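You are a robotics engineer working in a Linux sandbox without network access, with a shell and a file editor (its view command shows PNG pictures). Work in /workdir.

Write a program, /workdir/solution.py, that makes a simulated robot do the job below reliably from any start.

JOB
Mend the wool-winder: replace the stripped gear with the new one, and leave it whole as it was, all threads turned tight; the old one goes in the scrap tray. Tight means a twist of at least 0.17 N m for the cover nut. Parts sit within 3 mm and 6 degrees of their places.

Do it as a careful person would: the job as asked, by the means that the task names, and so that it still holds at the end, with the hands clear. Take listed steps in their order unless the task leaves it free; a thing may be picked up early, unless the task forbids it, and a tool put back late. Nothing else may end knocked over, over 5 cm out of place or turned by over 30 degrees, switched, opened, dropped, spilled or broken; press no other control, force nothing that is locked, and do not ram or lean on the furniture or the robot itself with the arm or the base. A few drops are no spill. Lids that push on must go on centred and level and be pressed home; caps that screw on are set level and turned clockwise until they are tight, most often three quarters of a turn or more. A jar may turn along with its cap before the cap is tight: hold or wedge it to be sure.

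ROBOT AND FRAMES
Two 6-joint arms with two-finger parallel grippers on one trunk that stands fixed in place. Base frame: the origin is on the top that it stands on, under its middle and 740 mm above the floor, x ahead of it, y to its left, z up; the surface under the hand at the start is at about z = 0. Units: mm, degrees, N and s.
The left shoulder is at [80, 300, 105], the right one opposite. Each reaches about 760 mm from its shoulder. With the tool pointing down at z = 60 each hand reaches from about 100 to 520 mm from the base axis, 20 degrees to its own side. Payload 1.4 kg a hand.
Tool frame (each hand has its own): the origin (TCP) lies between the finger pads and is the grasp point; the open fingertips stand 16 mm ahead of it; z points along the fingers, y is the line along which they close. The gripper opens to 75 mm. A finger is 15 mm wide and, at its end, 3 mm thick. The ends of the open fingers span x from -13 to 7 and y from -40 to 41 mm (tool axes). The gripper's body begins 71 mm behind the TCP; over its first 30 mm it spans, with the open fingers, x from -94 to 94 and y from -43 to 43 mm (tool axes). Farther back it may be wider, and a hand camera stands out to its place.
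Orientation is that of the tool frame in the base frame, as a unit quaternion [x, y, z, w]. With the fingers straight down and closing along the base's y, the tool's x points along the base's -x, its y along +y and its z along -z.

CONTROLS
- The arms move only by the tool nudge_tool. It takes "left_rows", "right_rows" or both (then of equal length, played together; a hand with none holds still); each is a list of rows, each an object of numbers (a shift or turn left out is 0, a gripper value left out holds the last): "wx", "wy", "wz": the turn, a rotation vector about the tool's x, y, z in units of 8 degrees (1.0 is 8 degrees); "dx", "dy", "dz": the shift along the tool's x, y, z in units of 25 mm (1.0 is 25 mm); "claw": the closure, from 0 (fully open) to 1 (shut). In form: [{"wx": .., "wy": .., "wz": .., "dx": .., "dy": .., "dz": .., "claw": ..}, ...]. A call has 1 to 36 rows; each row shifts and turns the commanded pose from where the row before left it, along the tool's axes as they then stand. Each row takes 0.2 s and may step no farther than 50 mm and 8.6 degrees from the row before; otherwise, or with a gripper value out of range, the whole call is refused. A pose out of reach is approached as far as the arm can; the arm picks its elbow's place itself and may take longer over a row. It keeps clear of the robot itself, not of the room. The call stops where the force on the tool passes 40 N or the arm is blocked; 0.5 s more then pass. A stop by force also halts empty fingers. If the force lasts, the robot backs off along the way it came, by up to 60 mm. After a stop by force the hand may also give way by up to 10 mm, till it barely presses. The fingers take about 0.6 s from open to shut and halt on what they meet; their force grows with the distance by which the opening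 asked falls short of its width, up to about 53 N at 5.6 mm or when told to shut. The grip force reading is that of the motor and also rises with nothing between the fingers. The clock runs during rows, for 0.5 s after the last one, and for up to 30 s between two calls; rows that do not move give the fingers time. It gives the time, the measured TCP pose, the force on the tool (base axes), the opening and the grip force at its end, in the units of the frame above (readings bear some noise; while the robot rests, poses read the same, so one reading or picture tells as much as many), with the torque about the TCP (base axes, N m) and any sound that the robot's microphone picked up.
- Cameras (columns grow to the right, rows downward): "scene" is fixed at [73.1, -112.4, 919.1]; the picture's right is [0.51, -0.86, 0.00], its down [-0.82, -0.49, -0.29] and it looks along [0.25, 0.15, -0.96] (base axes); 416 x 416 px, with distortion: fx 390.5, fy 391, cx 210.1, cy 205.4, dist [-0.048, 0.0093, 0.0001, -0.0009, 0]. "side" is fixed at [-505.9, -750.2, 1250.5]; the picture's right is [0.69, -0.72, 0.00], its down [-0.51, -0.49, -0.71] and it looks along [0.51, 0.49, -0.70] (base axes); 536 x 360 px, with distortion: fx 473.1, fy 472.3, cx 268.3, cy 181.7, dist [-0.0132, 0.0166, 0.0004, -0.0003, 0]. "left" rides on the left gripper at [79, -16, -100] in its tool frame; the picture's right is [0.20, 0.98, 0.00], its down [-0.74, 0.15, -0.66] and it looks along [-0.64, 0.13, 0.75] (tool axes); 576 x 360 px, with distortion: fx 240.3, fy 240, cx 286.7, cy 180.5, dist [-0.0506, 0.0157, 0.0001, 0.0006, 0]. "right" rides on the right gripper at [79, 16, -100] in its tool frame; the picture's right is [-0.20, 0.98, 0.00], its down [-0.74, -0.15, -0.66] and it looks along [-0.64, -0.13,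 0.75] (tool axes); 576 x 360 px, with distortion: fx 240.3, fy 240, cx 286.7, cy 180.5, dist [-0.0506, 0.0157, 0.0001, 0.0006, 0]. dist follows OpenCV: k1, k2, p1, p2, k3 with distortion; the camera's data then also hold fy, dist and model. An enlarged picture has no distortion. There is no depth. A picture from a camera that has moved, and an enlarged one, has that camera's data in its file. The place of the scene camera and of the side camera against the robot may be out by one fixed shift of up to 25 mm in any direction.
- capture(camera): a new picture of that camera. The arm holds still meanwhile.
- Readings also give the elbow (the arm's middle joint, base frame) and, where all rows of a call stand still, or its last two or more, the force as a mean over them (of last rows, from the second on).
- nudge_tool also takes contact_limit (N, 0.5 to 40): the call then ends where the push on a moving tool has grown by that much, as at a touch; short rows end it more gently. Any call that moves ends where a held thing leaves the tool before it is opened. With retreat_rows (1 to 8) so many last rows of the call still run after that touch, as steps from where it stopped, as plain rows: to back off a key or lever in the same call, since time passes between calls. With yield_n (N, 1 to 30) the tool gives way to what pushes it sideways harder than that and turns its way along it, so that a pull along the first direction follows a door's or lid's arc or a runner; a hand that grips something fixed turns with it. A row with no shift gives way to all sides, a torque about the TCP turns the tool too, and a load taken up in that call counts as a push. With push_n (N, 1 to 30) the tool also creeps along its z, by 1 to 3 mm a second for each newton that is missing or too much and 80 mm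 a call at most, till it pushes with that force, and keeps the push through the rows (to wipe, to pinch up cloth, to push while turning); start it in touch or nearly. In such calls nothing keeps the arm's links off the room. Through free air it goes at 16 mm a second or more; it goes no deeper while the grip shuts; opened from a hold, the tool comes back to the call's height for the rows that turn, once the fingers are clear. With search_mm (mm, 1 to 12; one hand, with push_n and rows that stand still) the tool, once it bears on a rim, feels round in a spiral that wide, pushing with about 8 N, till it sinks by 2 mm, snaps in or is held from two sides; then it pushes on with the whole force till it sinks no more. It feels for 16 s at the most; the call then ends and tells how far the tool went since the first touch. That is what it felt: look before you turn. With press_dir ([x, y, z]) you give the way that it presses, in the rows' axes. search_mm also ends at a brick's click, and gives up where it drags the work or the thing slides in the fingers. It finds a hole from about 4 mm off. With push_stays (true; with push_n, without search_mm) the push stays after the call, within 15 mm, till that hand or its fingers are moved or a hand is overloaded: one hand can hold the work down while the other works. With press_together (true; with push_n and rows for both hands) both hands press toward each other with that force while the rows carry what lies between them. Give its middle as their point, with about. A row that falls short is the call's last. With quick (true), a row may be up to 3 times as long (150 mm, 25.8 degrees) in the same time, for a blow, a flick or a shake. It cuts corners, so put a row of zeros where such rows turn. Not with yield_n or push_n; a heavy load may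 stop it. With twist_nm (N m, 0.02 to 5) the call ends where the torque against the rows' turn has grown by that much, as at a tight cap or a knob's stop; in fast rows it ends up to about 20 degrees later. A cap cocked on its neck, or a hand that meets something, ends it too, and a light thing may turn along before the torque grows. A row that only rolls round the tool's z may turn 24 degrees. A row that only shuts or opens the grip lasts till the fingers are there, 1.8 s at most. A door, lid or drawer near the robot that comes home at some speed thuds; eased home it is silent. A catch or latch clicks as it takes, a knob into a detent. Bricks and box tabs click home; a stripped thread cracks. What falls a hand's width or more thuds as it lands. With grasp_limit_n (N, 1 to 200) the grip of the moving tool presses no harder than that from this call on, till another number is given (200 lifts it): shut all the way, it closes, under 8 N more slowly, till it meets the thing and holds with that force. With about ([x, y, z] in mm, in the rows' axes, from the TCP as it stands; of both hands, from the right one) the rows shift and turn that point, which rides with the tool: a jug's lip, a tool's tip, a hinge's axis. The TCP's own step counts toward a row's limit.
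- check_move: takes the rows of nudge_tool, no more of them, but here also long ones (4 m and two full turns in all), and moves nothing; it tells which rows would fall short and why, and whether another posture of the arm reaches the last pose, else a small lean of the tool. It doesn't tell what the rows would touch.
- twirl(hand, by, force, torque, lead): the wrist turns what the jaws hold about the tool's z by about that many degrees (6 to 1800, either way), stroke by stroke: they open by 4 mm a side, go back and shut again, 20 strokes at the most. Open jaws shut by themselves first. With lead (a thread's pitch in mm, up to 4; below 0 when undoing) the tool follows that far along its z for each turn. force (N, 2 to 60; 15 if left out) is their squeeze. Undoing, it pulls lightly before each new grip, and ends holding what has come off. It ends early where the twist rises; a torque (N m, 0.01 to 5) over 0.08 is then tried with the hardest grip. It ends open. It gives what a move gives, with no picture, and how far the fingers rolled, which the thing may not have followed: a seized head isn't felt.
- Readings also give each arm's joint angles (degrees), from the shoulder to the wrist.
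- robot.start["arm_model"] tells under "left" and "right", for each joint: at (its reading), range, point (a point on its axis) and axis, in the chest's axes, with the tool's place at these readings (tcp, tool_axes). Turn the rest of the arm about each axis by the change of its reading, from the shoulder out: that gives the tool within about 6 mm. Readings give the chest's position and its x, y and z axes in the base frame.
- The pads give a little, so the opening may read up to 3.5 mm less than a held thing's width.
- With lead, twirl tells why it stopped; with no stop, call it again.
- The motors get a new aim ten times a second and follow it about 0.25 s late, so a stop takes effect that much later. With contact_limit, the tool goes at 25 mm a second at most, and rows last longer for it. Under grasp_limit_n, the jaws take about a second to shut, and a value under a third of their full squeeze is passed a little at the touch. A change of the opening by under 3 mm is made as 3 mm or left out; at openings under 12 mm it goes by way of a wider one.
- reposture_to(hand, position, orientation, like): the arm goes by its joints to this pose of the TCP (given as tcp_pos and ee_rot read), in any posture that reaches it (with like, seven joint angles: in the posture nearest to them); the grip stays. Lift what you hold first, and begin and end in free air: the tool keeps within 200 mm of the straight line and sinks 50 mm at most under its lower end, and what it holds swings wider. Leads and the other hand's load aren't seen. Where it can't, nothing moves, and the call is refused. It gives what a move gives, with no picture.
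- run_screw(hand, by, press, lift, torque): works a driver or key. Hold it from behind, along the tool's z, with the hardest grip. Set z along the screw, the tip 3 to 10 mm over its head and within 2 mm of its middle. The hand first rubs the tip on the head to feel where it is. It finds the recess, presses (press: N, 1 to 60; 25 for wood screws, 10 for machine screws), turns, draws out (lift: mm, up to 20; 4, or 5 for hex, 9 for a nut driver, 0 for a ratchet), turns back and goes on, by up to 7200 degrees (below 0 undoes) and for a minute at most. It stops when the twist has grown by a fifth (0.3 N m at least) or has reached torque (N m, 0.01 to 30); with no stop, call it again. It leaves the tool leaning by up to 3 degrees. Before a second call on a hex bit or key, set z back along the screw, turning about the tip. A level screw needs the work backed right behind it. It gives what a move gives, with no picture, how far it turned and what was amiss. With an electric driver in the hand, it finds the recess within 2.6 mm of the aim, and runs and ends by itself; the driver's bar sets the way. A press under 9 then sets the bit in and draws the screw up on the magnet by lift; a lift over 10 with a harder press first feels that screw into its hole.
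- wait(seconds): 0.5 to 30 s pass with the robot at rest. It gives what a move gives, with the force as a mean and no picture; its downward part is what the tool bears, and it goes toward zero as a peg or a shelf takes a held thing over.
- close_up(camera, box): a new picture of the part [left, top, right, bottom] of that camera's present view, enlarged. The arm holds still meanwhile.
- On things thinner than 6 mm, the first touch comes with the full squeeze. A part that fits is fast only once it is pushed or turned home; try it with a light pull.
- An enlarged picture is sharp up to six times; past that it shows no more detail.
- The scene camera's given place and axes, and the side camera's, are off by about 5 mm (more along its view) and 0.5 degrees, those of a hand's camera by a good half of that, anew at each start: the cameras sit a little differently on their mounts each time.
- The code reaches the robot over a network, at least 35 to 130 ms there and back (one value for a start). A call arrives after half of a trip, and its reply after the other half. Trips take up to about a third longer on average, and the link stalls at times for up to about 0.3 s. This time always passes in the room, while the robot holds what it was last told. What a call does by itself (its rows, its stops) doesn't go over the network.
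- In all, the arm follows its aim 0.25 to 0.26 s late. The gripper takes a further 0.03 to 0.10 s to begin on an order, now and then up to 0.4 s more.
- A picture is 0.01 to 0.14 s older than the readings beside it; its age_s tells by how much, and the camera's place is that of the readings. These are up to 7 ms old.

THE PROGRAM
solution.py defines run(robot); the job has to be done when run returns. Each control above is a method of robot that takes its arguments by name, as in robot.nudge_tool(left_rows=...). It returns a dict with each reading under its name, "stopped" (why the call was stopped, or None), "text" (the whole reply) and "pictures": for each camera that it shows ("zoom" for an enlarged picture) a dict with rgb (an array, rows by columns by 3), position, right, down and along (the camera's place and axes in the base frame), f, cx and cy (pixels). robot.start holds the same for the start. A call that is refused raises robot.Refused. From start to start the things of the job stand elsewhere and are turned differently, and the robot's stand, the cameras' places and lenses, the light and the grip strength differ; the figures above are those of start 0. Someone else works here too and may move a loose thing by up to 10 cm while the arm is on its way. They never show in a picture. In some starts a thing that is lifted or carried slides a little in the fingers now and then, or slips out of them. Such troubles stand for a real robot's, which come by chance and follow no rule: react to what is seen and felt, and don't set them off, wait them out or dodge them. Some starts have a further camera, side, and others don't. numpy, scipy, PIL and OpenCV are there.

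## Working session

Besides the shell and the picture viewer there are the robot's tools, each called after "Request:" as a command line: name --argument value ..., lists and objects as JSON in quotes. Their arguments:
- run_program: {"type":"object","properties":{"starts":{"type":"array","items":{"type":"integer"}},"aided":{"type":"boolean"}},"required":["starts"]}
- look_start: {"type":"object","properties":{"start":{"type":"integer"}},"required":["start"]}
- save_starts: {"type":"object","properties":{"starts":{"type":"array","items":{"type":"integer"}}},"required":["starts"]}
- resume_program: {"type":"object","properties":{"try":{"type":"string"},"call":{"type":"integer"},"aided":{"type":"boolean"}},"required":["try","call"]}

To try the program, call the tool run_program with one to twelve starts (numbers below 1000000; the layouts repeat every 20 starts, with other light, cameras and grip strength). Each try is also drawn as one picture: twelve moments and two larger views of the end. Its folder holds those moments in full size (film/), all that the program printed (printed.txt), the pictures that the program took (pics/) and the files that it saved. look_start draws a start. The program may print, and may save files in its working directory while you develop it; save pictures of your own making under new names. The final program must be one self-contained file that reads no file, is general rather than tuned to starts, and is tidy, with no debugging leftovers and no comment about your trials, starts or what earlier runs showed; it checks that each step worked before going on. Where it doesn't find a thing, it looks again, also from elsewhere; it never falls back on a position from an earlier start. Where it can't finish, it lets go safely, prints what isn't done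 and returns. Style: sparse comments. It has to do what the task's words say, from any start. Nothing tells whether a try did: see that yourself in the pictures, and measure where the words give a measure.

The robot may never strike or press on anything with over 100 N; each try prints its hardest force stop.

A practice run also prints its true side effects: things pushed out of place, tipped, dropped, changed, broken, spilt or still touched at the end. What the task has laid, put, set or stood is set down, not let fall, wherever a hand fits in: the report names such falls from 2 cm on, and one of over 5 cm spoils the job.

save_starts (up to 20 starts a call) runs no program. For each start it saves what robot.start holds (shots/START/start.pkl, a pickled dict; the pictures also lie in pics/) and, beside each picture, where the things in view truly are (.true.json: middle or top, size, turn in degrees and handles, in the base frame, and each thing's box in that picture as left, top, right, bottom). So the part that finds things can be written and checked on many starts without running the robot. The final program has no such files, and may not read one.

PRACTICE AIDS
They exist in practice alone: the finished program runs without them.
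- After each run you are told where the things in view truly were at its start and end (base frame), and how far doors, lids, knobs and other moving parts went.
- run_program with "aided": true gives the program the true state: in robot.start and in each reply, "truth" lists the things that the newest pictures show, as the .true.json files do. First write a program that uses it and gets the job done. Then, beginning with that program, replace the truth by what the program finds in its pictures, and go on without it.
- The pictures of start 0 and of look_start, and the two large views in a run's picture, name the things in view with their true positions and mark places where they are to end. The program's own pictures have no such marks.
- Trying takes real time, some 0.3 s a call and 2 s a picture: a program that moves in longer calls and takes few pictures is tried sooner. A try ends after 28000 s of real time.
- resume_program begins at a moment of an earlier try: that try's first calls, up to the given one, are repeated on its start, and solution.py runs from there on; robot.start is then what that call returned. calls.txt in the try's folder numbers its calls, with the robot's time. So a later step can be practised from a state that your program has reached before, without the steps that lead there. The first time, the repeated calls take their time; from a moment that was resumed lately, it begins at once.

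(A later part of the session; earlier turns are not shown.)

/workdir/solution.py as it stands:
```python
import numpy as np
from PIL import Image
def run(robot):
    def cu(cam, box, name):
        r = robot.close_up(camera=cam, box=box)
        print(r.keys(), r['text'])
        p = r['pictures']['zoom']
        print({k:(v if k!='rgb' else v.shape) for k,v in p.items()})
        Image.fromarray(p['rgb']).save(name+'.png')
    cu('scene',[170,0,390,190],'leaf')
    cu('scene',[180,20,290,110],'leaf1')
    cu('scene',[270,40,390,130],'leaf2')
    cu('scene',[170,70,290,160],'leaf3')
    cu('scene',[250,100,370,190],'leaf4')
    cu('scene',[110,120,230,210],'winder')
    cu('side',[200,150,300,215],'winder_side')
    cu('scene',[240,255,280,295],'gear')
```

Request:
run_program --starts '[0]' --aided true

```text
start 0: the program ran to its end; ended at 1 s after 8 calls; force stops 0; side effects: none; picture: runs/002_start0/film.png
truly, at the start (base frame, mm): winder base middle [337.0, 159.0, 52.0], turned -67.0 degrees; gear cover middle [331.0, 173.0, 48.0], turned -67.0 degrees; drive gear middle [317.0, 207.0, 38.0], turned -67.0 degrees; new gear middle [222.0, -159.0, 15.0], turned -103.0 degrees; cover nut middle [296.0, 257.0, 53.0], turned -67.0 degrees; cover nut middle [367.0, 89.0, 53.0], turned -67.0 degrees; hand wheel middle [317.0, 207.0, 65.0], turned -67.0 degrees; winding cone middle [346.0, 138.0, 84.0], turned -56.0 degrees; stripped gear middle [334.0, 166.0, 29.0], turned -60.0 degrees; scrap top [373.0, -235.0, 10.0], turned -91.0 degrees; scrap tray middle [373.0, -235.0, 17.0], turned -91.0 degrees; project board middle [317.0, 61.0, 3.0], turned -91.0 degrees; winder leaflet middle [579.0, 29.0, 133.0], turned -91.0 degrees
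truly, at the end (base frame, mm): winder base middle [337.0, 159.0, 52.0], turned -67.0 degrees; gear cover middle [331.0, 173.0, 48.0], turned -67.0 degrees; drive gear middle [317.0, 207.0, 38.0], turned -67.0 degrees; new gear middle [222.0, -159.0, 15.0], turned -103.0 degrees; cover nut middle [296.0, 257.0, 53.0], turned -67.0 degrees; cover nut middle [367.0, 89.0, 53.0], turned -67.0 degrees; hand wheel middle [317.0, 207.0, 65.0], turned -67.0 degrees; winding cone middle [346.0, 138.0, 84.0], turned -56.0 degrees; stripped gear middle [334.0, 166.0, 29.0], turned -60.0 degrees; scrap top [373.0, -235.0, 10.0], turned -91.0 degrees; scrap tray middle [373.0, -235.0, 17.0], turned -91.0 degrees; project board middle [317.0, 61.0, 3.0], turned -91.0 degrees; winder leaflet middle [579.0, 29.0, 133.0], turned -91.0 degrees
58.2, 'cx': 113.3, 'cy': 736.6, 'age_s': 0.086, 'rgb': (416, 416, 3)}
dict_keys(['stopped', 'text', '3.37 times; it has an f, cx and cy of its own', 'truth', 'pictures']) 3.37 times; it has an f, cx and cy of its own
{'position': array([  73.1, -112.4,  919.1]), 'right': array([ 0.5149, -0.8573,  0.    ]), 'down': array([-0.8193, -0.4921, -0.2944]), 'along': array([ 0.2524,  0.1516, -0.9557]), 'f': 1316.4, 'cx': -202.7, 'cy': 619.0, 'age_s': 0.056, 'rgb': (416, 416, 3)}
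dict_keys(['stopped', 'text', '3.44 times; it has an f, cx and cy of its own', 'truth', 'pictures']) 3.44 times; it has an f, cx and cy of its own
{'position': array([  73.1, -112.4,  919.1]), 'right': array([ 0.5149, -0.8573,  0.    ]), 'down': array([-0.8193, -0.4921, -0.2944]), 'along': array([ 0.2524,  0.1516, -0.9557]), 'f': 1343.6, 'cx': 138.5, 'cy': 520.5, 'age_s': 0.072, 'rgb': (416, 416, 3)}
dict_keys(['stopped', 'text', '3.41 times; it has an f, cx and cy of its own', 'truth', 'pictures']) 3.41 times; it has an f, cx and cy of its own
{'position': array([  73.1, -112.4,  919.1]), 'right': array([ 0.5149, -0.8573,  0.    ]), 'down': array([-0.8193, -0.4921, -0.2944]), 'along': array([ 0.2524,  0.1516, -0.9557]), 'f': 1331.7, 'cx': -136.3, 'cy': 415.9, 'age_s': 0.088, 'rgb': (416, 416, 3)}
dict_keys(['stopped', 'text', '3.45 times; it has an f, cx and cy of its own', 'truth', 'pictures']) 3.45 times; it has an f, cx and cy of its own
{'position': array([  73.1, -112.4,  919.1]), 'right': array([ 0.5149, -0.8573,  0.    ]), 'down': array([-0.8193, -0.4921, -0.2944]), 'along': array([ 0.2524,  0.1516, -0.9557]), 'f': 1348.2, 'cx': 347.1, 'cy': 348.0, 'age_s': 0.038, 'rgb': (416, 416, 3)}
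dict_keys(['stopped', 'text', '5.36 times; it has an f, cx and cy of its own', 'truth', 'pictures']) 5.36 times; it has an f, cx and cy of its own
{'position': array([-505.9, -750.2, 1250.5]), 'right': array([ 0.6923, -0.7216,  0.    ]), 'down': array([-0.5064, -0.4859, -0.7123]), 'along': array([ 0.514 ,  0.4932, -0.7018]), 'f': 2536.3, 'cx': 366.0, 'cy': 174.4, 'age_s': 0.041, 'rgb': (357, 536, 3)}
dict_keys(['stopped', 'text', '10.33 times; it has an f, cx and cy of its own', 'truth', 'pictures']) 10.33 times; it has an f, cx and cy of its own
{'position': array([  73.1, -112.4,  919.1]), 'right': array([ 0.5149, -0.8573,  0.    ]), 'down': array([-0.8193, -0.4921, -0.2944]), 'along': array([ 0.2524,  0.1516, -0.9557]), 'f': 4033.6, 'cx': -309.3, 'cy': -512.6, 'age_s': 0.064, 'rgb': (416, 416, 3)}
```

```bash
cd /workdir; ls -R runs/002_start0; cat runs/002_start0/calls.txt; cat > mont.py <<'E'
import sys
from PIL import Image
def mont(files, out, cols=3, scale=1.0):
    ims=[Image.open(f).convert('RGB') if isinstance(f,str) else Image.fromarray(f) for f in files]
    ims=[i.resize((int(i.width*scale),int(i.height*scale)),Image.LANCZOS) for i in ims]
    w=max(i.width for i in ims);h=max(i.height for i in ims)
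    rows=(len(ims)+cols-1)//cols
    W=Image.new('RGB',(w*cols,h*rows))
    for k,i in enumerate(ims): W.paste(i,(w*(k%cols),h*(k//cols)))
    W.save(out)
if __name__=='__main__':
    mont(sys.argv[4:],sys.argv[1],int(sys.argv[2]),float(sys.argv[3]))
E
cd runs/002_start0; python3 ../../mont.py ../../pics/m.png 3 1.4 leaf1.png leaf2.png winder.png leaf3.png leaf4.png winder_side.png
```

```text
runs/002_start0:
calls.txt
film
film.png
gear.png
leaf.png
leaf1.png
leaf2.png
leaf3.png
leaf4.png
pics
printed.txt
solution.py
winder.png
winder_side.png

runs/002_start0/film:
00_0s.png
01_0s.png
02_0s.png
03_0s.png
04_0s.png
05_0s.png
06_1s.png
07_1s.png
08_1s.png
09_1s.png
10_1s.png
11_1s.png

runs/002_start0/pics:
000_left.json
000_left.png
000_right.json
000_right.png
000_scene.json
000_scene.png
000_side.json
000_side.png
001_zoom.json
001_zoom.png
002_zoom.json
002_zoom.png
003_zoom.json
003_zoom.png
004_zoom.json
004_zoom.png
005_zoom.json
005_zoom.png
006_zoom.json
006_zoom.png
007_zoom.json
007_zoom.png
008_zoom.json
008_zoom.png
1 0.1 s close_up
2 0.2 s close_up
3 0.4 s close_up
4 0.5 s close_up
5 0.7 s close_up
6 0.8 s close_up
7 1.0 s close_up
8 1.2 s close_up
```

View /workdir/pics/m.png

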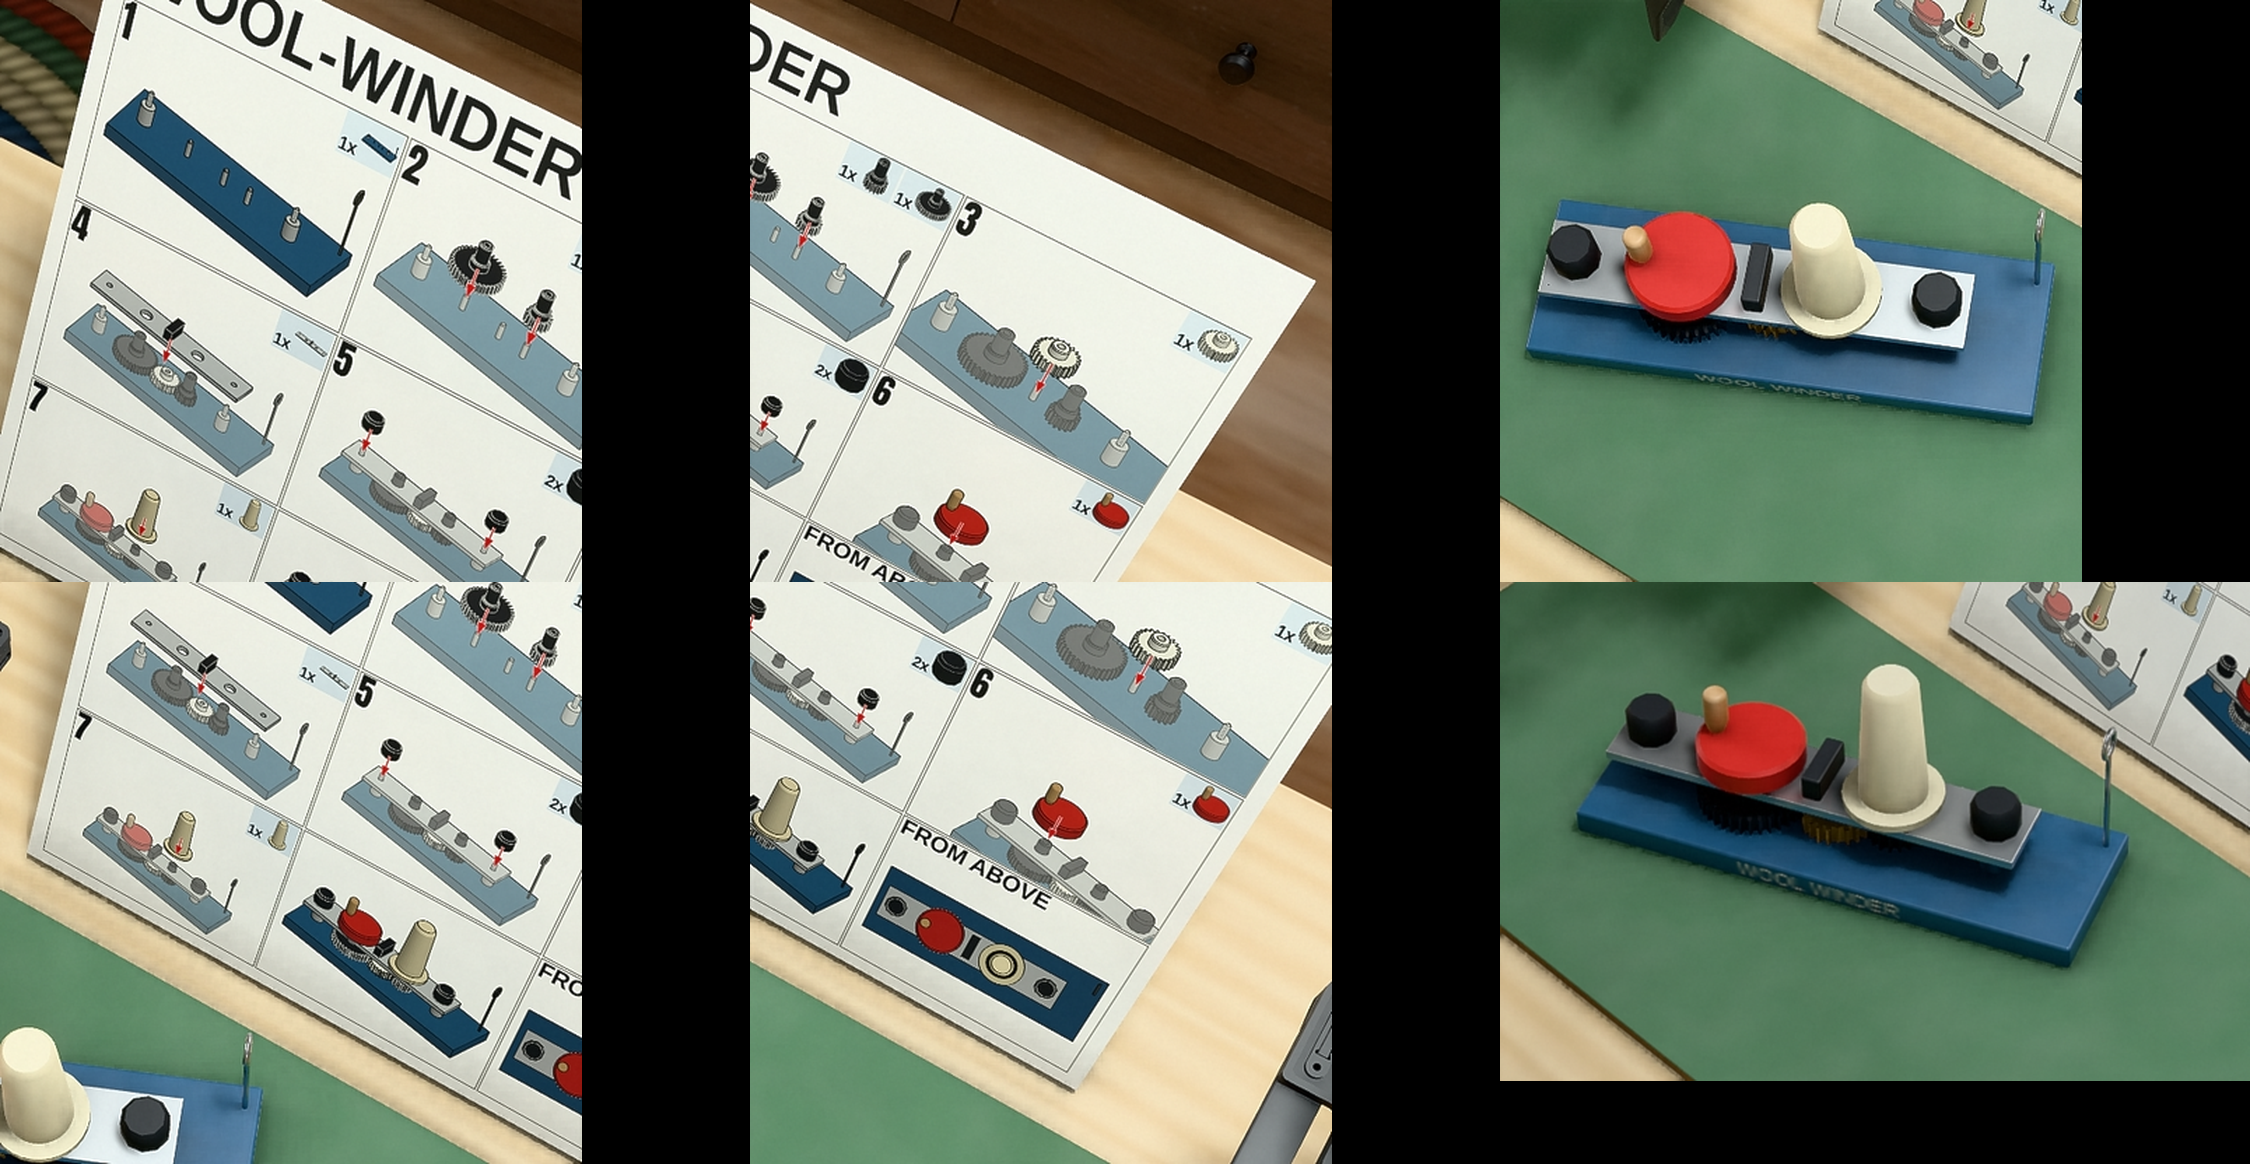

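```bash
mkdir -p /workdir/src /workdir/exp; cd /workdir
cat > exp/base.py <<'E'
import pickle, time
import numpy as np
from PIL import Image
from scipy.spatial.transform import Rotation as Rot

LOG = []
def down(yaw, tilt=0.0):
    return Rot.from_euler('z', yaw, degrees=True).as_matrix() @ Rot.from_euler('y', -tilt, degrees=True).as_matrix() @ np.diag([-1., 1, -1])

class Bot:
    def __init__(s, robot):
        s.r = robot; s.last = dict(robot.start); s.truth = {}
        s.note('start', {}, robot.start, 0)
    def note(s, name, kw, rep, dt):
        for t in rep.get('truth', []) or []:
            s.truth[t['name']] = t
        LOG.append(dict(name=name, kw=kw, rep=dict(rep), dt=dt))
        if 'left_tcp_pos' in rep: s.last = dict(rep)
    def call(s, name, **kw):
        t = time.time()
        rep = getattr(s.r, name)(**kw)
        s.note(name, kw, rep, time.time() - t)
        return rep
    def pose(s, h):
        return np.array(s.last[h + '_tcp_pos']), Rot.from_quat(s.last[h + '_ee_rot']).as_matrix()
    def rows(s, R0, dp, R1, step=25., turn=6., claw=None):
        rv = Rot.from_matrix(R0.T @ R1).as_rotvec(degrees=True)
        n = int(max(1, np.ceil(np.linalg.norm(dp) / step), np.ceil(np.linalg.norm(rv) / turn)))
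        out = []; R = R0
        for i in range(n):
            d = R.T @ dp / n / 25; w = rv / n / 8
            row = dict(dx=d[0], dy=d[1], dz=d[2], wx=w[0], wy=w[1], wz=w[2])
            row = {k: float(v) for k, v in row.items()}
            if claw is not None: row['claw'] = claw
            out.append(row); R = R @ Rot.from_rotvec(rv / n, degrees=True).as_matrix()
        return out
    def go(s, h, p, R=None, step=25., claw=None, **kw):
        p0, R0 = s.pose(h)
        if R is None: R = R0
        rows = s.rows(R0, np.array(p, float) - p0, R, step, claw=claw)
        for i in range(0, len(rows), 36):
            rep = s.call('nudge_tool', **{h + '_rows': rows[i:i + 36]}, **kw)
        p1, R1 = s.pose(h)
        print('go', h, np.round(p, 1), 'err', np.round(p1 - p, 1), np.round(Rot.from_matrix(R1 @ R.T).as_rotvec(degrees=True), 2), 'F', rep[h + '_force'], rep['stopped'], 'dt %.1f' % LOG[-1]['dt'])
        return rep
    def save(s):
        def clean(x):
            if isinstance(x, dict): return {k: clean(v) for k, v in x.items()}
            return x
        pickle.dump([clean(l) for l in LOG], open('log.pkl', 'wb'))
E
cat > exp/e1.py <<'E'
def run(robot):
    b = Bot(robot)
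    print(type(robot.start['pictures']), robot.start['truth'][:2])
    r = b.call('nudge_tool', left_rows=[dict(claw=1.0)])
    print(r['text']); print(r.keys(), type(r['pictures']), list(r['pictures']), LOG[-1]['dt'])
    r = b.call('capture', camera='left'); print(r['text'], r.keys(), LOG[-1]['dt'])
    b.call('nudge_tool', left_rows=[dict(claw=0.6)])
    b.call('capture', camera='left')
    b.call('nudge_tool', left_rows=[dict(claw=0.0)])
    b.go('left', [330, 290, 160], down(23))
    b.go('left', [270, 180, 160], down(23))
    b.go('left', [270, 180, 160], down(23))
    b.go('left', [270, 180, 160], down(23))
    b.call('capture', camera='left')
    b.go('left', [270, 140, 90], down(23))
    b.go('left', [270, 140, 90], down(23))
    b.call('capture', camera='left')
    for box in ([100,60,290,180],[200,60,390,180],[300,60,490,180]):
        b.call('close_up', camera='left', box=box); print(LOG[-1]['dt'])
    for d in [1,1,1,1,1,-1,-1,-1,-1,-1]:
        r=b.call('nudge_tool', left_rows=[dict(dx=d/25)]); print(d, r['left_tcp_pos'], r['left_force'], r['left_joint angles'])
    for d in [1,1,1,1,1,-1,-1,-1,-1,-1]:
        r=b.call('nudge_tool', left_rows=[dict(dy=d/25)]); print(d, r['left_tcp_pos'], r['left_force'], r['left_joint angles'])
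    for d in [1,1,1,1,1,-1,-1,-1,-1,-1]:
        r=b.call('nudge_tool', left_rows=[dict(dz=d/25)]); print(d, r['left_tcp_pos'], r['left_force'], r['left_joint angles'])
    b.save()
E
cat exp/base.py exp/e1.py > solution.py
```

```text
(no output)
```

Request:
run_program --starts '[0]' --aided true

```text
start 0: the program ran to its end; ended at 34 s after 46 calls; force stops 0; side effects: none; picture: runs/003_start0/film.png
truly, at the start (base frame, mm): winder base middle [337.0, 159.0, 52.0], turned -67.0 degrees; gear cover middle [331.0, 173.0, 48.0], turned -67.0 degrees; drive gear middle [317.0, 207.0, 38.0], turned -67.0 degrees; new gear middle [222.0, -159.0, 15.0], turned -103.0 degrees; cover nut middle [296.0, 257.0, 53.0], turned -67.0 degrees; cover nut middle [367.0, 89.0, 53.0], turned -67.0 degrees; hand wheel middle [317.0, 207.0, 65.0], turned -67.0 degrees; winding cone middle [346.0, 138.0, 84.0], turned -56.0 degrees; stripped gear middle [334.0, 166.0, 29.0], turned -60.0 degrees; scrap top [373.0, -235.0, 10.0], turned -91.0 degrees; scrap tray middle [373.0, -235.0, 17.0], turned -91.0 degrees; project board middle [317.0, 61.0, 3.0], turned -91.0 degrees; winder leaflet middle [579.0, 29.0, 133.0], turned -91.0 degrees
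truly, at the end (base frame, mm): winder base middle [337.0, 159.0, 52.0], turned -67.0 degrees; gear cover middle [331.0, 173.0, 48.0], turned -67.0 degrees; drive gear middle [317.0, 207.0, 38.0], turned -67.0 degrees; new gear middle [222.0, -159.0, 15.0], turned -103.0 degrees; spindle gear middle [346.0, 138.0, 38.0], turned -56.0 degrees; cover nut middle [296.0, 257.0, 53.0], turned -67.0 degrees; cover nut middle [367.0, 89.0, 53.0], turned -67.0 degrees; hand wheel middle [317.0, 207.0, 65.0], turned -67.0 degrees; winding cone middle [346.0, 138.0, 84.0], turned -56.0 degrees; stripped gear middle [334.0, 166.0, 29.0], turned -60.0 degrees; scrap top [373.0, -235.0, 10.0], turned -91.0 degrees; project board middle [317.0, 61.0, 3.0], turned -91.0 degrees; scrap tray middle [373.0, -235.0, 17.0], turned -91.0 degrees; winder leaflet middle [579.0, 29.0, 133.0], turned -91.0 degrees
89617919921875
1 [269.9, 139.9, 89.4] [-0.6, -0.4, -0.6] [29.7, 4.3, 0.0, 108.2, 67.7, 89.9, 52.7]
1 [269.0, 139.8, 89.4] [1.3, -0.3, 0.2] [29.8, 4.2, 0.0, 108.4, 67.7, 89.9, 52.8]
1 [267.7, 139.4, 88.6] [1.1, -0.3, 0.5] [30.0, 4.2, 0.0, 108.6, 67.6, 89.9, 53.1]
1 [266.8, 138.6, 88.6] [0.4, -0.1, 0.1] [30.2, 4.1, 0.0, 108.7, 67.6, 89.9, 53.3]
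1 [266.5, 138.2, 88.5] [0.3, -0.5, 0.6] [30.3, 4.1, 0.0, 108.7, 67.6, 89.9, 53.4]
-1 [266.5, 138.2, 88.5] [1.2, 0.0, 0.7] [30.3, 4.1, 0.0, 108.7, 67.6, 89.9, 53.4]
-1 [267.2, 138.8, 88.5] [-0.6, 0.8, 0.0] [30.1, 4.1, 0.0, 108.7, 67.6, 89.9, 53.3]
-1 [268.7, 139.0, 88.7] [-0.5, -0.3, -0.6] [29.9, 4.3, 0.0, 108.4, 67.6, 89.9, 53.2]
-1 [269.7, 139.2, 88.6] [0.3, 0.3, 0.0] [29.8, 4.4, 0.0, 108.3, 67.6, 89.9, 53.1]
-1 [270.6, 139.5, 88.9] [-0.7, 0.4, -0.6] [29.6, 4.6, 0.0, 108.1, 67.6, 89.9, 53.0]
1 [270.4, 141.0, 88.5] [0.3, -1.3, 0.5] [29.4, 4.4, 0.0, 108.4, 67.5, 89.9, 52.7]
1 [270.3, 142.0, 88.1] [0.9, -0.9, 0.4] [29.3, 4.4, 0.0, 108.5, 67.5, 89.9, 52.6]
1 [270.0, 142.9, 88.3] [1.1, -0.9, 0.6] [29.1, 4.2, 0.0, 108.7, 67.5, 89.9, 52.5]
1 [269.9, 143.9, 89.2] [1.1, -0.3, 0.6] [29.0, 3.9, 0.0, 108.8, 67.6, 89.9, 52.3]
1 [268.9, 144.6, 89.2] [1.1, -0.6, 0.9] [29.0, 3.6, 0.0, 109.1, 67.6, 89.9, 52.3]
-1 [269.2, 144.4, 88.8] [-1.0, 0.6, -0.3] [29.0, 3.7, 0.0, 109.1, 67.5, 89.9, 52.3]
-1 [269.2, 142.9, 89.1] [-0.6, 0.1, -0.3] [29.2, 3.9, 0.0, 108.8, 67.5, 89.9, 52.4]
-1 [270.1, 142.3, 89.1] [-0.7, 0.3, -1.1] [29.2, 4.1, 0.0, 108.5, 67.5, 89.9, 52.4]
-1 [270.8, 141.0, 89.0] [-0.5, 0.7, -0.1] [29.4, 4.3, 0.0, 108.3, 67.5, 89.9, 52.5]
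-1 [270.8, 140.9, 88.5] [-0.7, 0.9, -0.8] [29.4, 4.4, 0.0, 108.3, 67.5, 89.9, 52.6]
1 [270.6, 140.2, 87.4] [0.8, 0.1, 0.0] [29.5, 4.5, 0.0, 108.5, 67.3, 89.9, 52.6]
1 [270.8, 140.4, 87.2] [-0.3, -0.2, 0.6] [29.5, 4.6, 0.0, 108.5, 67.2, 89.9, 52.6]
1 [271.2, 140.4, 85.9] [-0.5, -0.5, 1.0] [29.4, 4.7, 0.0, 108.7, 67.0, 89.9, 52.6]
1 [271.2, 140.7, 84.8] [0.1, 0.0, 0.8] [29.4, 4.7, 0.0, 108.9, 66.7, 89.9, 52.6]
1 [270.8, 140.4, 83.8] [0.6, 0.3, 0.9] [29.5, 4.7, 0.0, 109.1, 66.5, 89.9, 52.6]
-1 [270.6, 140.5, 84.1] [0.1, 0.2, -1.0] [29.5, 4.7, 0.0, 109.1, 66.5, 89.9, 52.7]
-1 [271.0, 140.4, 85.2] [-0.3, 0.3, -1.1] [29.5, 4.7, 0.0, 108.9, 66.7, 89.9, 52.6]
-1 [271.7, 139.9, 86.7] [0.6, -1.5, 0.1] [29.5, 4.7, 0.0, 108.5, 67.1, 89.9, 52.6]
-1 [270.8, 140.7, 87.1] [0.2, -0.8, -1.1] [29.5, 4.5, 0.0, 108.5, 67.2, 89.9, 52.6]
-1 [271.2, 140.6, 88.0] [-0.6, 0.8, -1.8] [29.4, 4.6, 0.0, 108.3, 67.3, 89.9, 52.6]
```

```bash
cd /workdir; d=$(ls -d runs/* | tail -1); cat $d/printed.txt; ls $d/pics
```

```text
<class 'dict'> [{'name': 'winder base', 'centre': [337.0, 159.0, 52.0], 'size': [260.0, 85.0, 91.0], 'yaw': -67.0, 'tilt': 0, 'foot_top_z': [6.0, 97.0]}, {'name': 'gear cover', 'centre': [331.0, 173.0, 48.0], 'size': [214.0, 40.0, 19.0], 'yaw': -67.0, 'tilt': 0, 'foot_top_z': [39.0, 58.0]}]
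time_s: 1.2
left_tcp_pos: [398.6, 298.1, 128.2]
left_ee_rot: [-0.002, 1.0, -0.001, 0.002]
left_force: [-0.3, 0.6, -0.2]
left_mean force: [-0.18, 0.1, -0.1]
left_wrist_torque: [0.0, 0.0, -0.02]
left_grip_width: 0.0
left_grasp_force: 39.3
left_joint angles: [0.2, 24.8, 0.0, 73.5, 81.5, 89.9, 0.4]
left_elbow: [191.0, 299.0, 344.9]
right_tcp_pos: [397.6, -297.4, 130.9]
right_ee_rot: [0.001, 1.0, 0.002, -0.001]
right_force: [0.5, -0.3, 0.9]
right_mean force: [0.18, -0.11, 0.02]
right_wrist_torque: [0.0, 0.02, 0.01]
right_grip_width: 74.9
right_grasp_force: 0.0
right_joint angles: [0.3, 24.9, 0.0, 72.8, 82.4, 89.8, 0.4]
right_elbow: [191.0, -299.1, 343.9]
left joints allow a turn about the tool's z of: [120.0, -120.0]
chest position: [0.1, -0.0, 105.0]
chest axes: [[1.0, 0.0, 0.0], [0.0, 1.0, 0.0], [0.0, 0.0, 1.0]]
dict_keys(['stopped', 'text', 'time_s', 'left_tcp_pos', 'left_ee_rot', 'left_force', 'left_mean force', 'left_wrist_torque', 'left_grip_width', 'left_grasp_force', 'left_joint angles', 'left_elbow', 'right_tcp_pos', 'right_ee_rot', 'right_force', 'right_mean force', 'right_wrist_torque', 'right_grip_width', 'right_grasp_force', 'right_joint angles', 'right_elbow', "left joints allow a turn about the tool's z of", 'chest position', 'chest axes', 'truth', 'pictures']) <class 'dict'> [] 1.1411964893341064
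taken dict_keys(['stopped', 'text', 'taken', 'truth', 'pictures']) 0.7993557453155518
go left [330 290 160] err [1.  0.6 0.7] [-0.07 -0.25 -0.4 ] F [1.2, 0.5, 0.7] None dt 1.8
go left [270 180 160] err [-0.5 -0.8  0.6] [-0.18  0.31  0.32] F [0.6, 0.2, 0.9] None dt 1.9
go left [270 180 160] err [ 0.  -0.6 -0.2] [0.   0.   0.07] F [-0.7, 0.5, 0.3] None dt 1.1
go left [270 180 160] err [0.1 0.4 0.1] [0.   0.   0.07] F [1.0, -0.4, 1.7] None dt 0.7
go left [270 140  90] err [-1.1 -0.4  0.4] [-0.2  -0.16 -0.27] F [-0.1, 1.4, 0.8] None dt 1.2
go left [270 140  90] err [-0.1 -0.1 -0.6] [ 0.07  0.25 -0.04] F [-0.5, 0.1, -0.5] None dt 0.7
0.43648242950439453
0.41724324226379395
0.389617919921875
1 [269.9, 139.9, 89.4] [-0.6, -0.4, -0.6] [29.7, 4.3, 0.0, 108.2, 67.7, 89.9, 52.7]
1 [269.0, 139.8, 89.4] [1.3, -0.3, 0.2] [29.8, 4.2, 0.0, 108.4, 67.7, 89.9, 52.8]
1 [267.7, 139.4, 88.6] [1.1, -0.3, 0.5] [30.0, 4.2, 0.0, 108.6, 67.6, 89.9, 53.1]
1 [266.8, 138.6, 88.6] [0.4, -0.1, 0.1] [30.2, 4.1, 0.0, 108.7, 67.6, 89.9, 53.3]
1 [266.5, 138.2, 88.5] [0.3, -0.5, 0.6] [30.3, 4.1, 0.0, 108.7, 67.6, 89.9, 53.4]
-1 [266.5, 138.2, 88.5] [1.2, 0.0, 0.7] [30.3, 4.1, 0.0, 108.7, 67.6, 89.9, 53.4]
-1 [267.2, 138.8, 88.5] [-0.6, 0.8, 0.0] [30.1, 4.1, 0.0, 108.7, 67.6, 89.9, 53.3]
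-1 [268.7, 139.0, 88.7] [-0.5, -0.3, -0.6] [29.9, 4.3, 0.0, 108.4, 67.6, 89.9, 53.2]
-1 [269.7, 139.2, 88.6] [0.3, 0.3, 0.0] [29.8, 4.4, 0.0, 108.3, 67.6, 89.9, 53.1]
-1 [270.6, 139.5, 88.9] [-0.7, 0.4, -0.6] [29.6, 4.6, 0.0, 108.1, 67.6, 89.9, 53.0]
1 [270.4, 141.0, 88.5] [0.3, -1.3, 0.5] [29.4, 4.4, 0.0, 108.4, 67.5, 89.9, 52.7]
1 [270.3, 142.0, 88.1] [0.9, -0.9, 0.4] [29.3, 4.4, 0.0, 108.5, 67.5, 89.9, 52.6]
1 [270.0, 142.9, 88.3] [1.1, -0.9, 0.6] [29.1, 4.2, 0.0, 108.7, 67.5, 89.9, 52.5]
1 [269.9, 143.9, 89.2] [1.1, -0.3, 0.6] [29.0, 3.9, 0.0, 108.8, 67.6, 89.9, 52.3]
1 [268.9, 144.6, 89.2] [1.1, -0.6, 0.9] [29.0, 3.6, 0.0, 109.1, 67.6, 89.9, 52.3]
-1 [269.2, 144.4, 88.8] [-1.0, 0.6, -0.3] [29.0, 3.7, 0.0, 109.1, 67.5, 89.9, 52.3]
-1 [269.2, 142.9, 89.1] [-0.6, 0.1, -0.3] [29.2, 3.9, 0.0, 108.8, 67.5, 89.9, 52.4]
-1 [270.1, 142.3, 89.1] [-0.7, 0.3, -1.1] [29.2, 4.1, 0.0, 108.5, 67.5, 89.9, 52.4]
-1 [270.8, 141.0, 89.0] [-0.5, 0.7, -0.1] [29.4, 4.3, 0.0, 108.3, 67.5, 89.9, 52.5]
-1 [270.8, 140.9, 88.5] [-0.7, 0.9, -0.8] [29.4, 4.4, 0.0, 108.3, 67.5, 89.9, 52.6]
1 [270.6, 140.2, 87.4] [0.8, 0.1, 0.0] [29.5, 4.5, 0.0, 108.5, 67.3, 89.9, 52.6]
1 [270.8, 140.4, 87.2] [-0.3, -0.2, 0.6] [29.5, 4.6, 0.0, 108.5, 67.2, 89.9, 52.6]
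1 [271.2, 140.4, 85.9] [-0.5, -0.5, 1.0] [29.4, 4.7, 0.0, 108.7, 67.0, 89.9, 52.6]
1 [271.2, 140.7, 84.8] [0.1, 0.0, 0.8] [29.4, 4.7, 0.0, 108.9, 66.7, 89.9, 52.6]
1 [270.8, 140.4, 83.8] [0.6, 0.3, 0.9] [29.5, 4.7, 0.0, 109.1, 66.5, 89.9, 52.6]
-1 [270.6, 140.5, 84.1] [0.1, 0.2, -1.0] [29.5, 4.7, 0.0, 109.1, 66.5, 89.9, 52.7]
-1 [271.0, 140.4, 85.2] [-0.3, 0.3, -1.1] [29.5, 4.7, 0.0, 108.9, 66.7, 89.9, 52.6]
-1 [271.7, 139.9, 86.7] [0.6, -1.5, 0.1] [29.5, 4.7, 0.0, 108.5, 67.1, 89.9, 52.6]
-1 [270.8, 140.7, 87.1] [0.2, -0.8, -1.1] [29.5, 4.5, 0.0, 108.5, 67.2, 89.9, 52.6]
-1 [271.2, 140.6, 88.0] [-0.6, 0.8, -1.8] [29.4, 4.6, 0.0, 108.3, 67.3, 89.9, 52.6]
000_left.json
000_left.png
000_right.json
000_right.png
000_scene.json
000_scene.png
000_side.json
000_side.png
002_left.json
002_left.png
004_left.json
004_left.png
011_left.json
011_left.png
014_left.json
014_left.png
015_zoom.json
015_zoom.png
016_zoom.json
016_zoom.png
017_zoom.json
017_zoom.png
```

```bash
cd /workdir/runs/003_start0/pics; python3 /workdir/mont.py /workdir/pics/m.png 3 1.0 002_left.png 004_left.png 011_left.png 014_left.png 015_zoom.png 016_zoom.png; cat 016_zoom.json
```

```text
{"position": [203.1, 95.4, 191.0], "right": [-0.5676, 0.8233, 0.0036], "down": [0.6236, 0.427, 0.6549], "along": [0.5377, 0.374, -0.7557], "f": 702.6, "cx": 263.2, "cy": 359.7, "age_s": 0.018}
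```

View /workdir/pics/m.png

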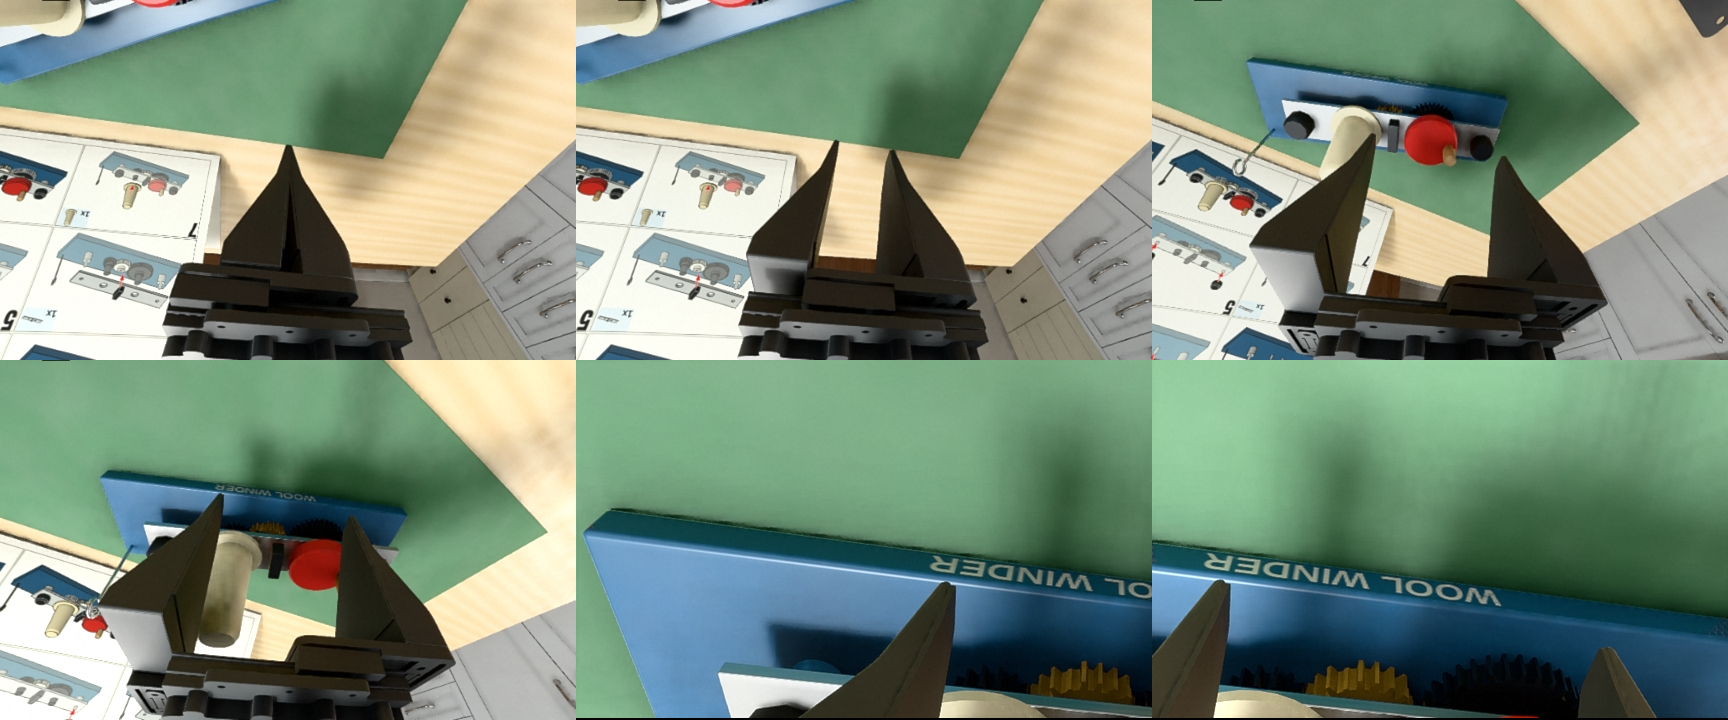

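```bash
cd /workdir; cat > src/a_head.py <<'E'
import cv2
import numpy as np
from scipy.spatial.transform import Rotation as Rot

E
cat > exp/vis0.py <<'E'
import pickle, sys
import cv2, numpy as np
from scipy.spatial.transform import Rotation as Rot
from PIL import Image
def frame(p=(0,0,0), R=None):
    T=np.eye(4); T[:3,3]=p
    if R is not None: T[:3,:3]=R
    return T
def rz(a): return Rot.from_euler('z',a,degrees=True).as_matrix()
def put(T,P): return P@T[:3,:3].T+T[:3,3]
inv=np.linalg.inv
class View:
    def __init__(s,pic):
        s.rgb=pic['rgb']; s.f=pic['f']; s.fy=pic.get('fy',s.f); s.cx=pic['cx']; s.cy=pic['cy']
        s.dist=np.array(pic.get('dist',np.zeros(5)),float)
        R=Rot.from_matrix(np.c_[pic['right'],pic['down'],pic['along']]).as_matrix()
        s.T=frame(pic['position'],R)
    def project(s,P):
        x,y=P[...,0]/P[...,2],P[...,1]/P[...,2]
        k1,k2,p1,p2,k3=s.dist; r=x*x+y*y; g=1+r*(k1+r*(k2+r*k3))
        return np.stack([s.cx+s.f*(x*g+2*p1*x*y+p2*(r+2*x*x)), s.cy+s.fy*(y*g+p1*(r+2*y*y)+2*p2*x*y)],-1)
def boxedges(c,s):
    c=np.array(c,float);h=np.array(s)/2;out=[]
    for a in range(3):
        for i in(-1,1):
            for j in(-1,1):
                p=np.zeros(3);p[(a+1)%3]=i;p[(a+2)%3]=j;q=p.copy();p[a]=-1;q[a]=1
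                out.append(np.linspace(c+p*h,c+q*h,20))
    return out
def circle(x,y,z,r):
    a=np.linspace(0,2*np.pi,50);return np.c_[x+r*np.cos(a),y+r*np.sin(a),np.full(50,z)]
def draw(v,Tco,lines,scale=2):
    im=cv2.resize(v.rgb,None,fx=scale,fy=scale,interpolation=cv2.INTER_CUBIC)
    for l in lines:
        uv=(v.project(put(Tco,l))+.5)*scale-.5
        cv2.polylines(im,[np.int32(uv*16)],False,(255,0,255),1,cv2.LINE_AA,4)
    return im
if __name__=='__main__':
    L=pickle.load(open('runs/003_start0/log.pkl','rb'))
    W=frame([337,159,0],rz(-67))
    lines=boxedges((0,0,13),(260,85,14))+boxedges((-15,0,41.5),(214,40,5))+[circle(-52,0,60,27),circle(23,0,46,25),circle(-106,0,62,12),circle(76,0,62,12)]
    ims=[]
    for i,c in((11,'left'),(14,'left')):
        v=View(L[i]['rep']['pictures'][c]); ims.append(draw(v,inv(v.T)@W,lines,1.5))
    Image.fromarray(np.hstack(ims)).save('pics/m.png')
E
python3 exp/vis0.py
```

```text
Traceback (most recent call last):
  File "/workdir/exp/vis0.py", line 44, in <module>
    v=View(L[i]['rep']['pictures'][c]); ims.append(draw(v,inv(v.T)@W,lines,1.5))
           ~~~~~~~~~~~~~~~~~~~~~~~^^^
KeyError: 'left'
```

View /workdir/pics/m.png

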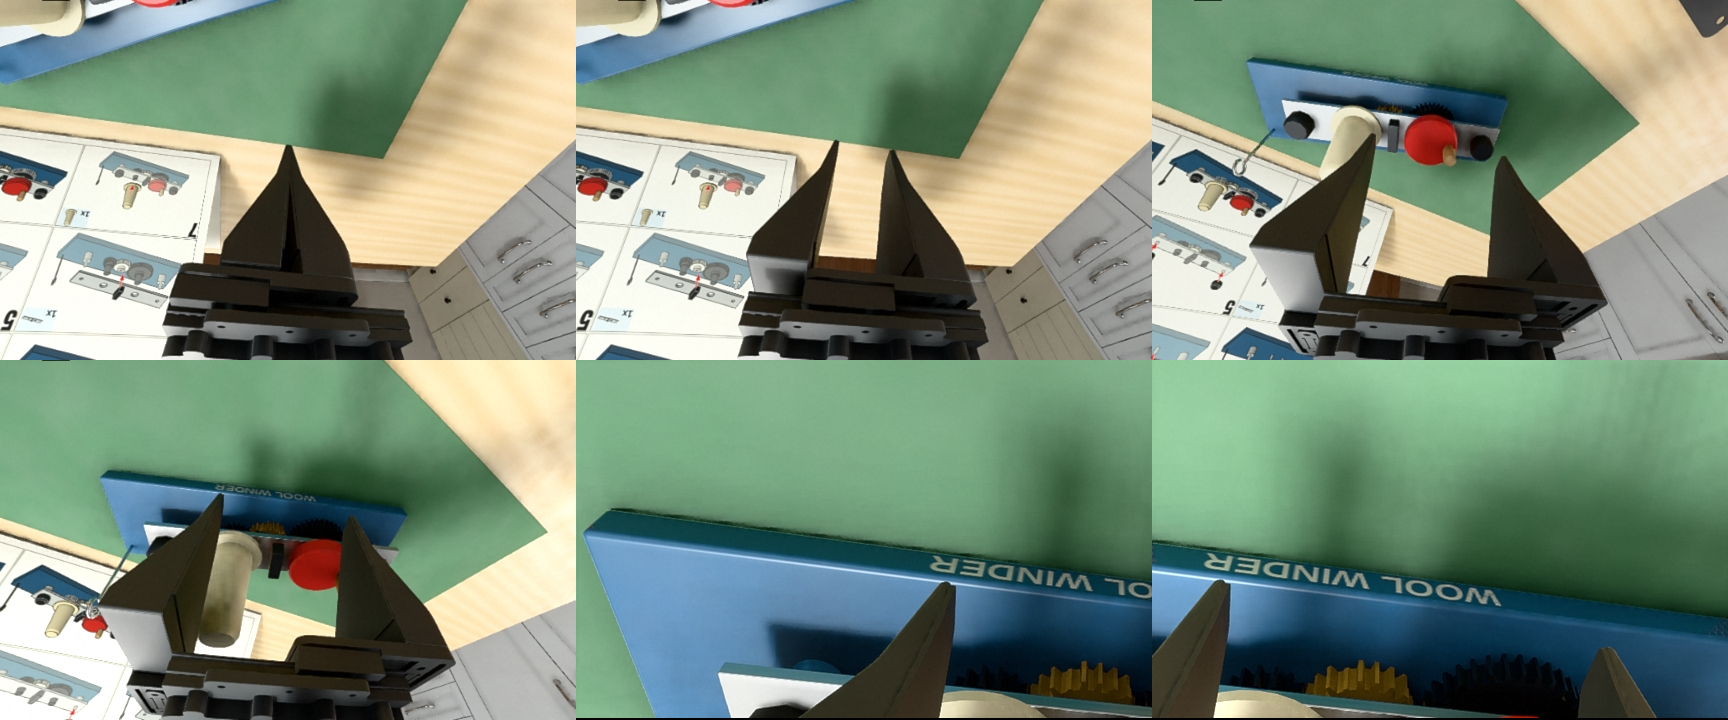

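```bash
cd /workdir; sed -i "s/for i,c in((11,'left'),(14,'left')):/for i,c in [(i,'left') for i,l in enumerate(L) if l['name']=='capture'][2:]:/" exp/vis0.py; python3 exp/vis0.py
```

```text
(no output)
```

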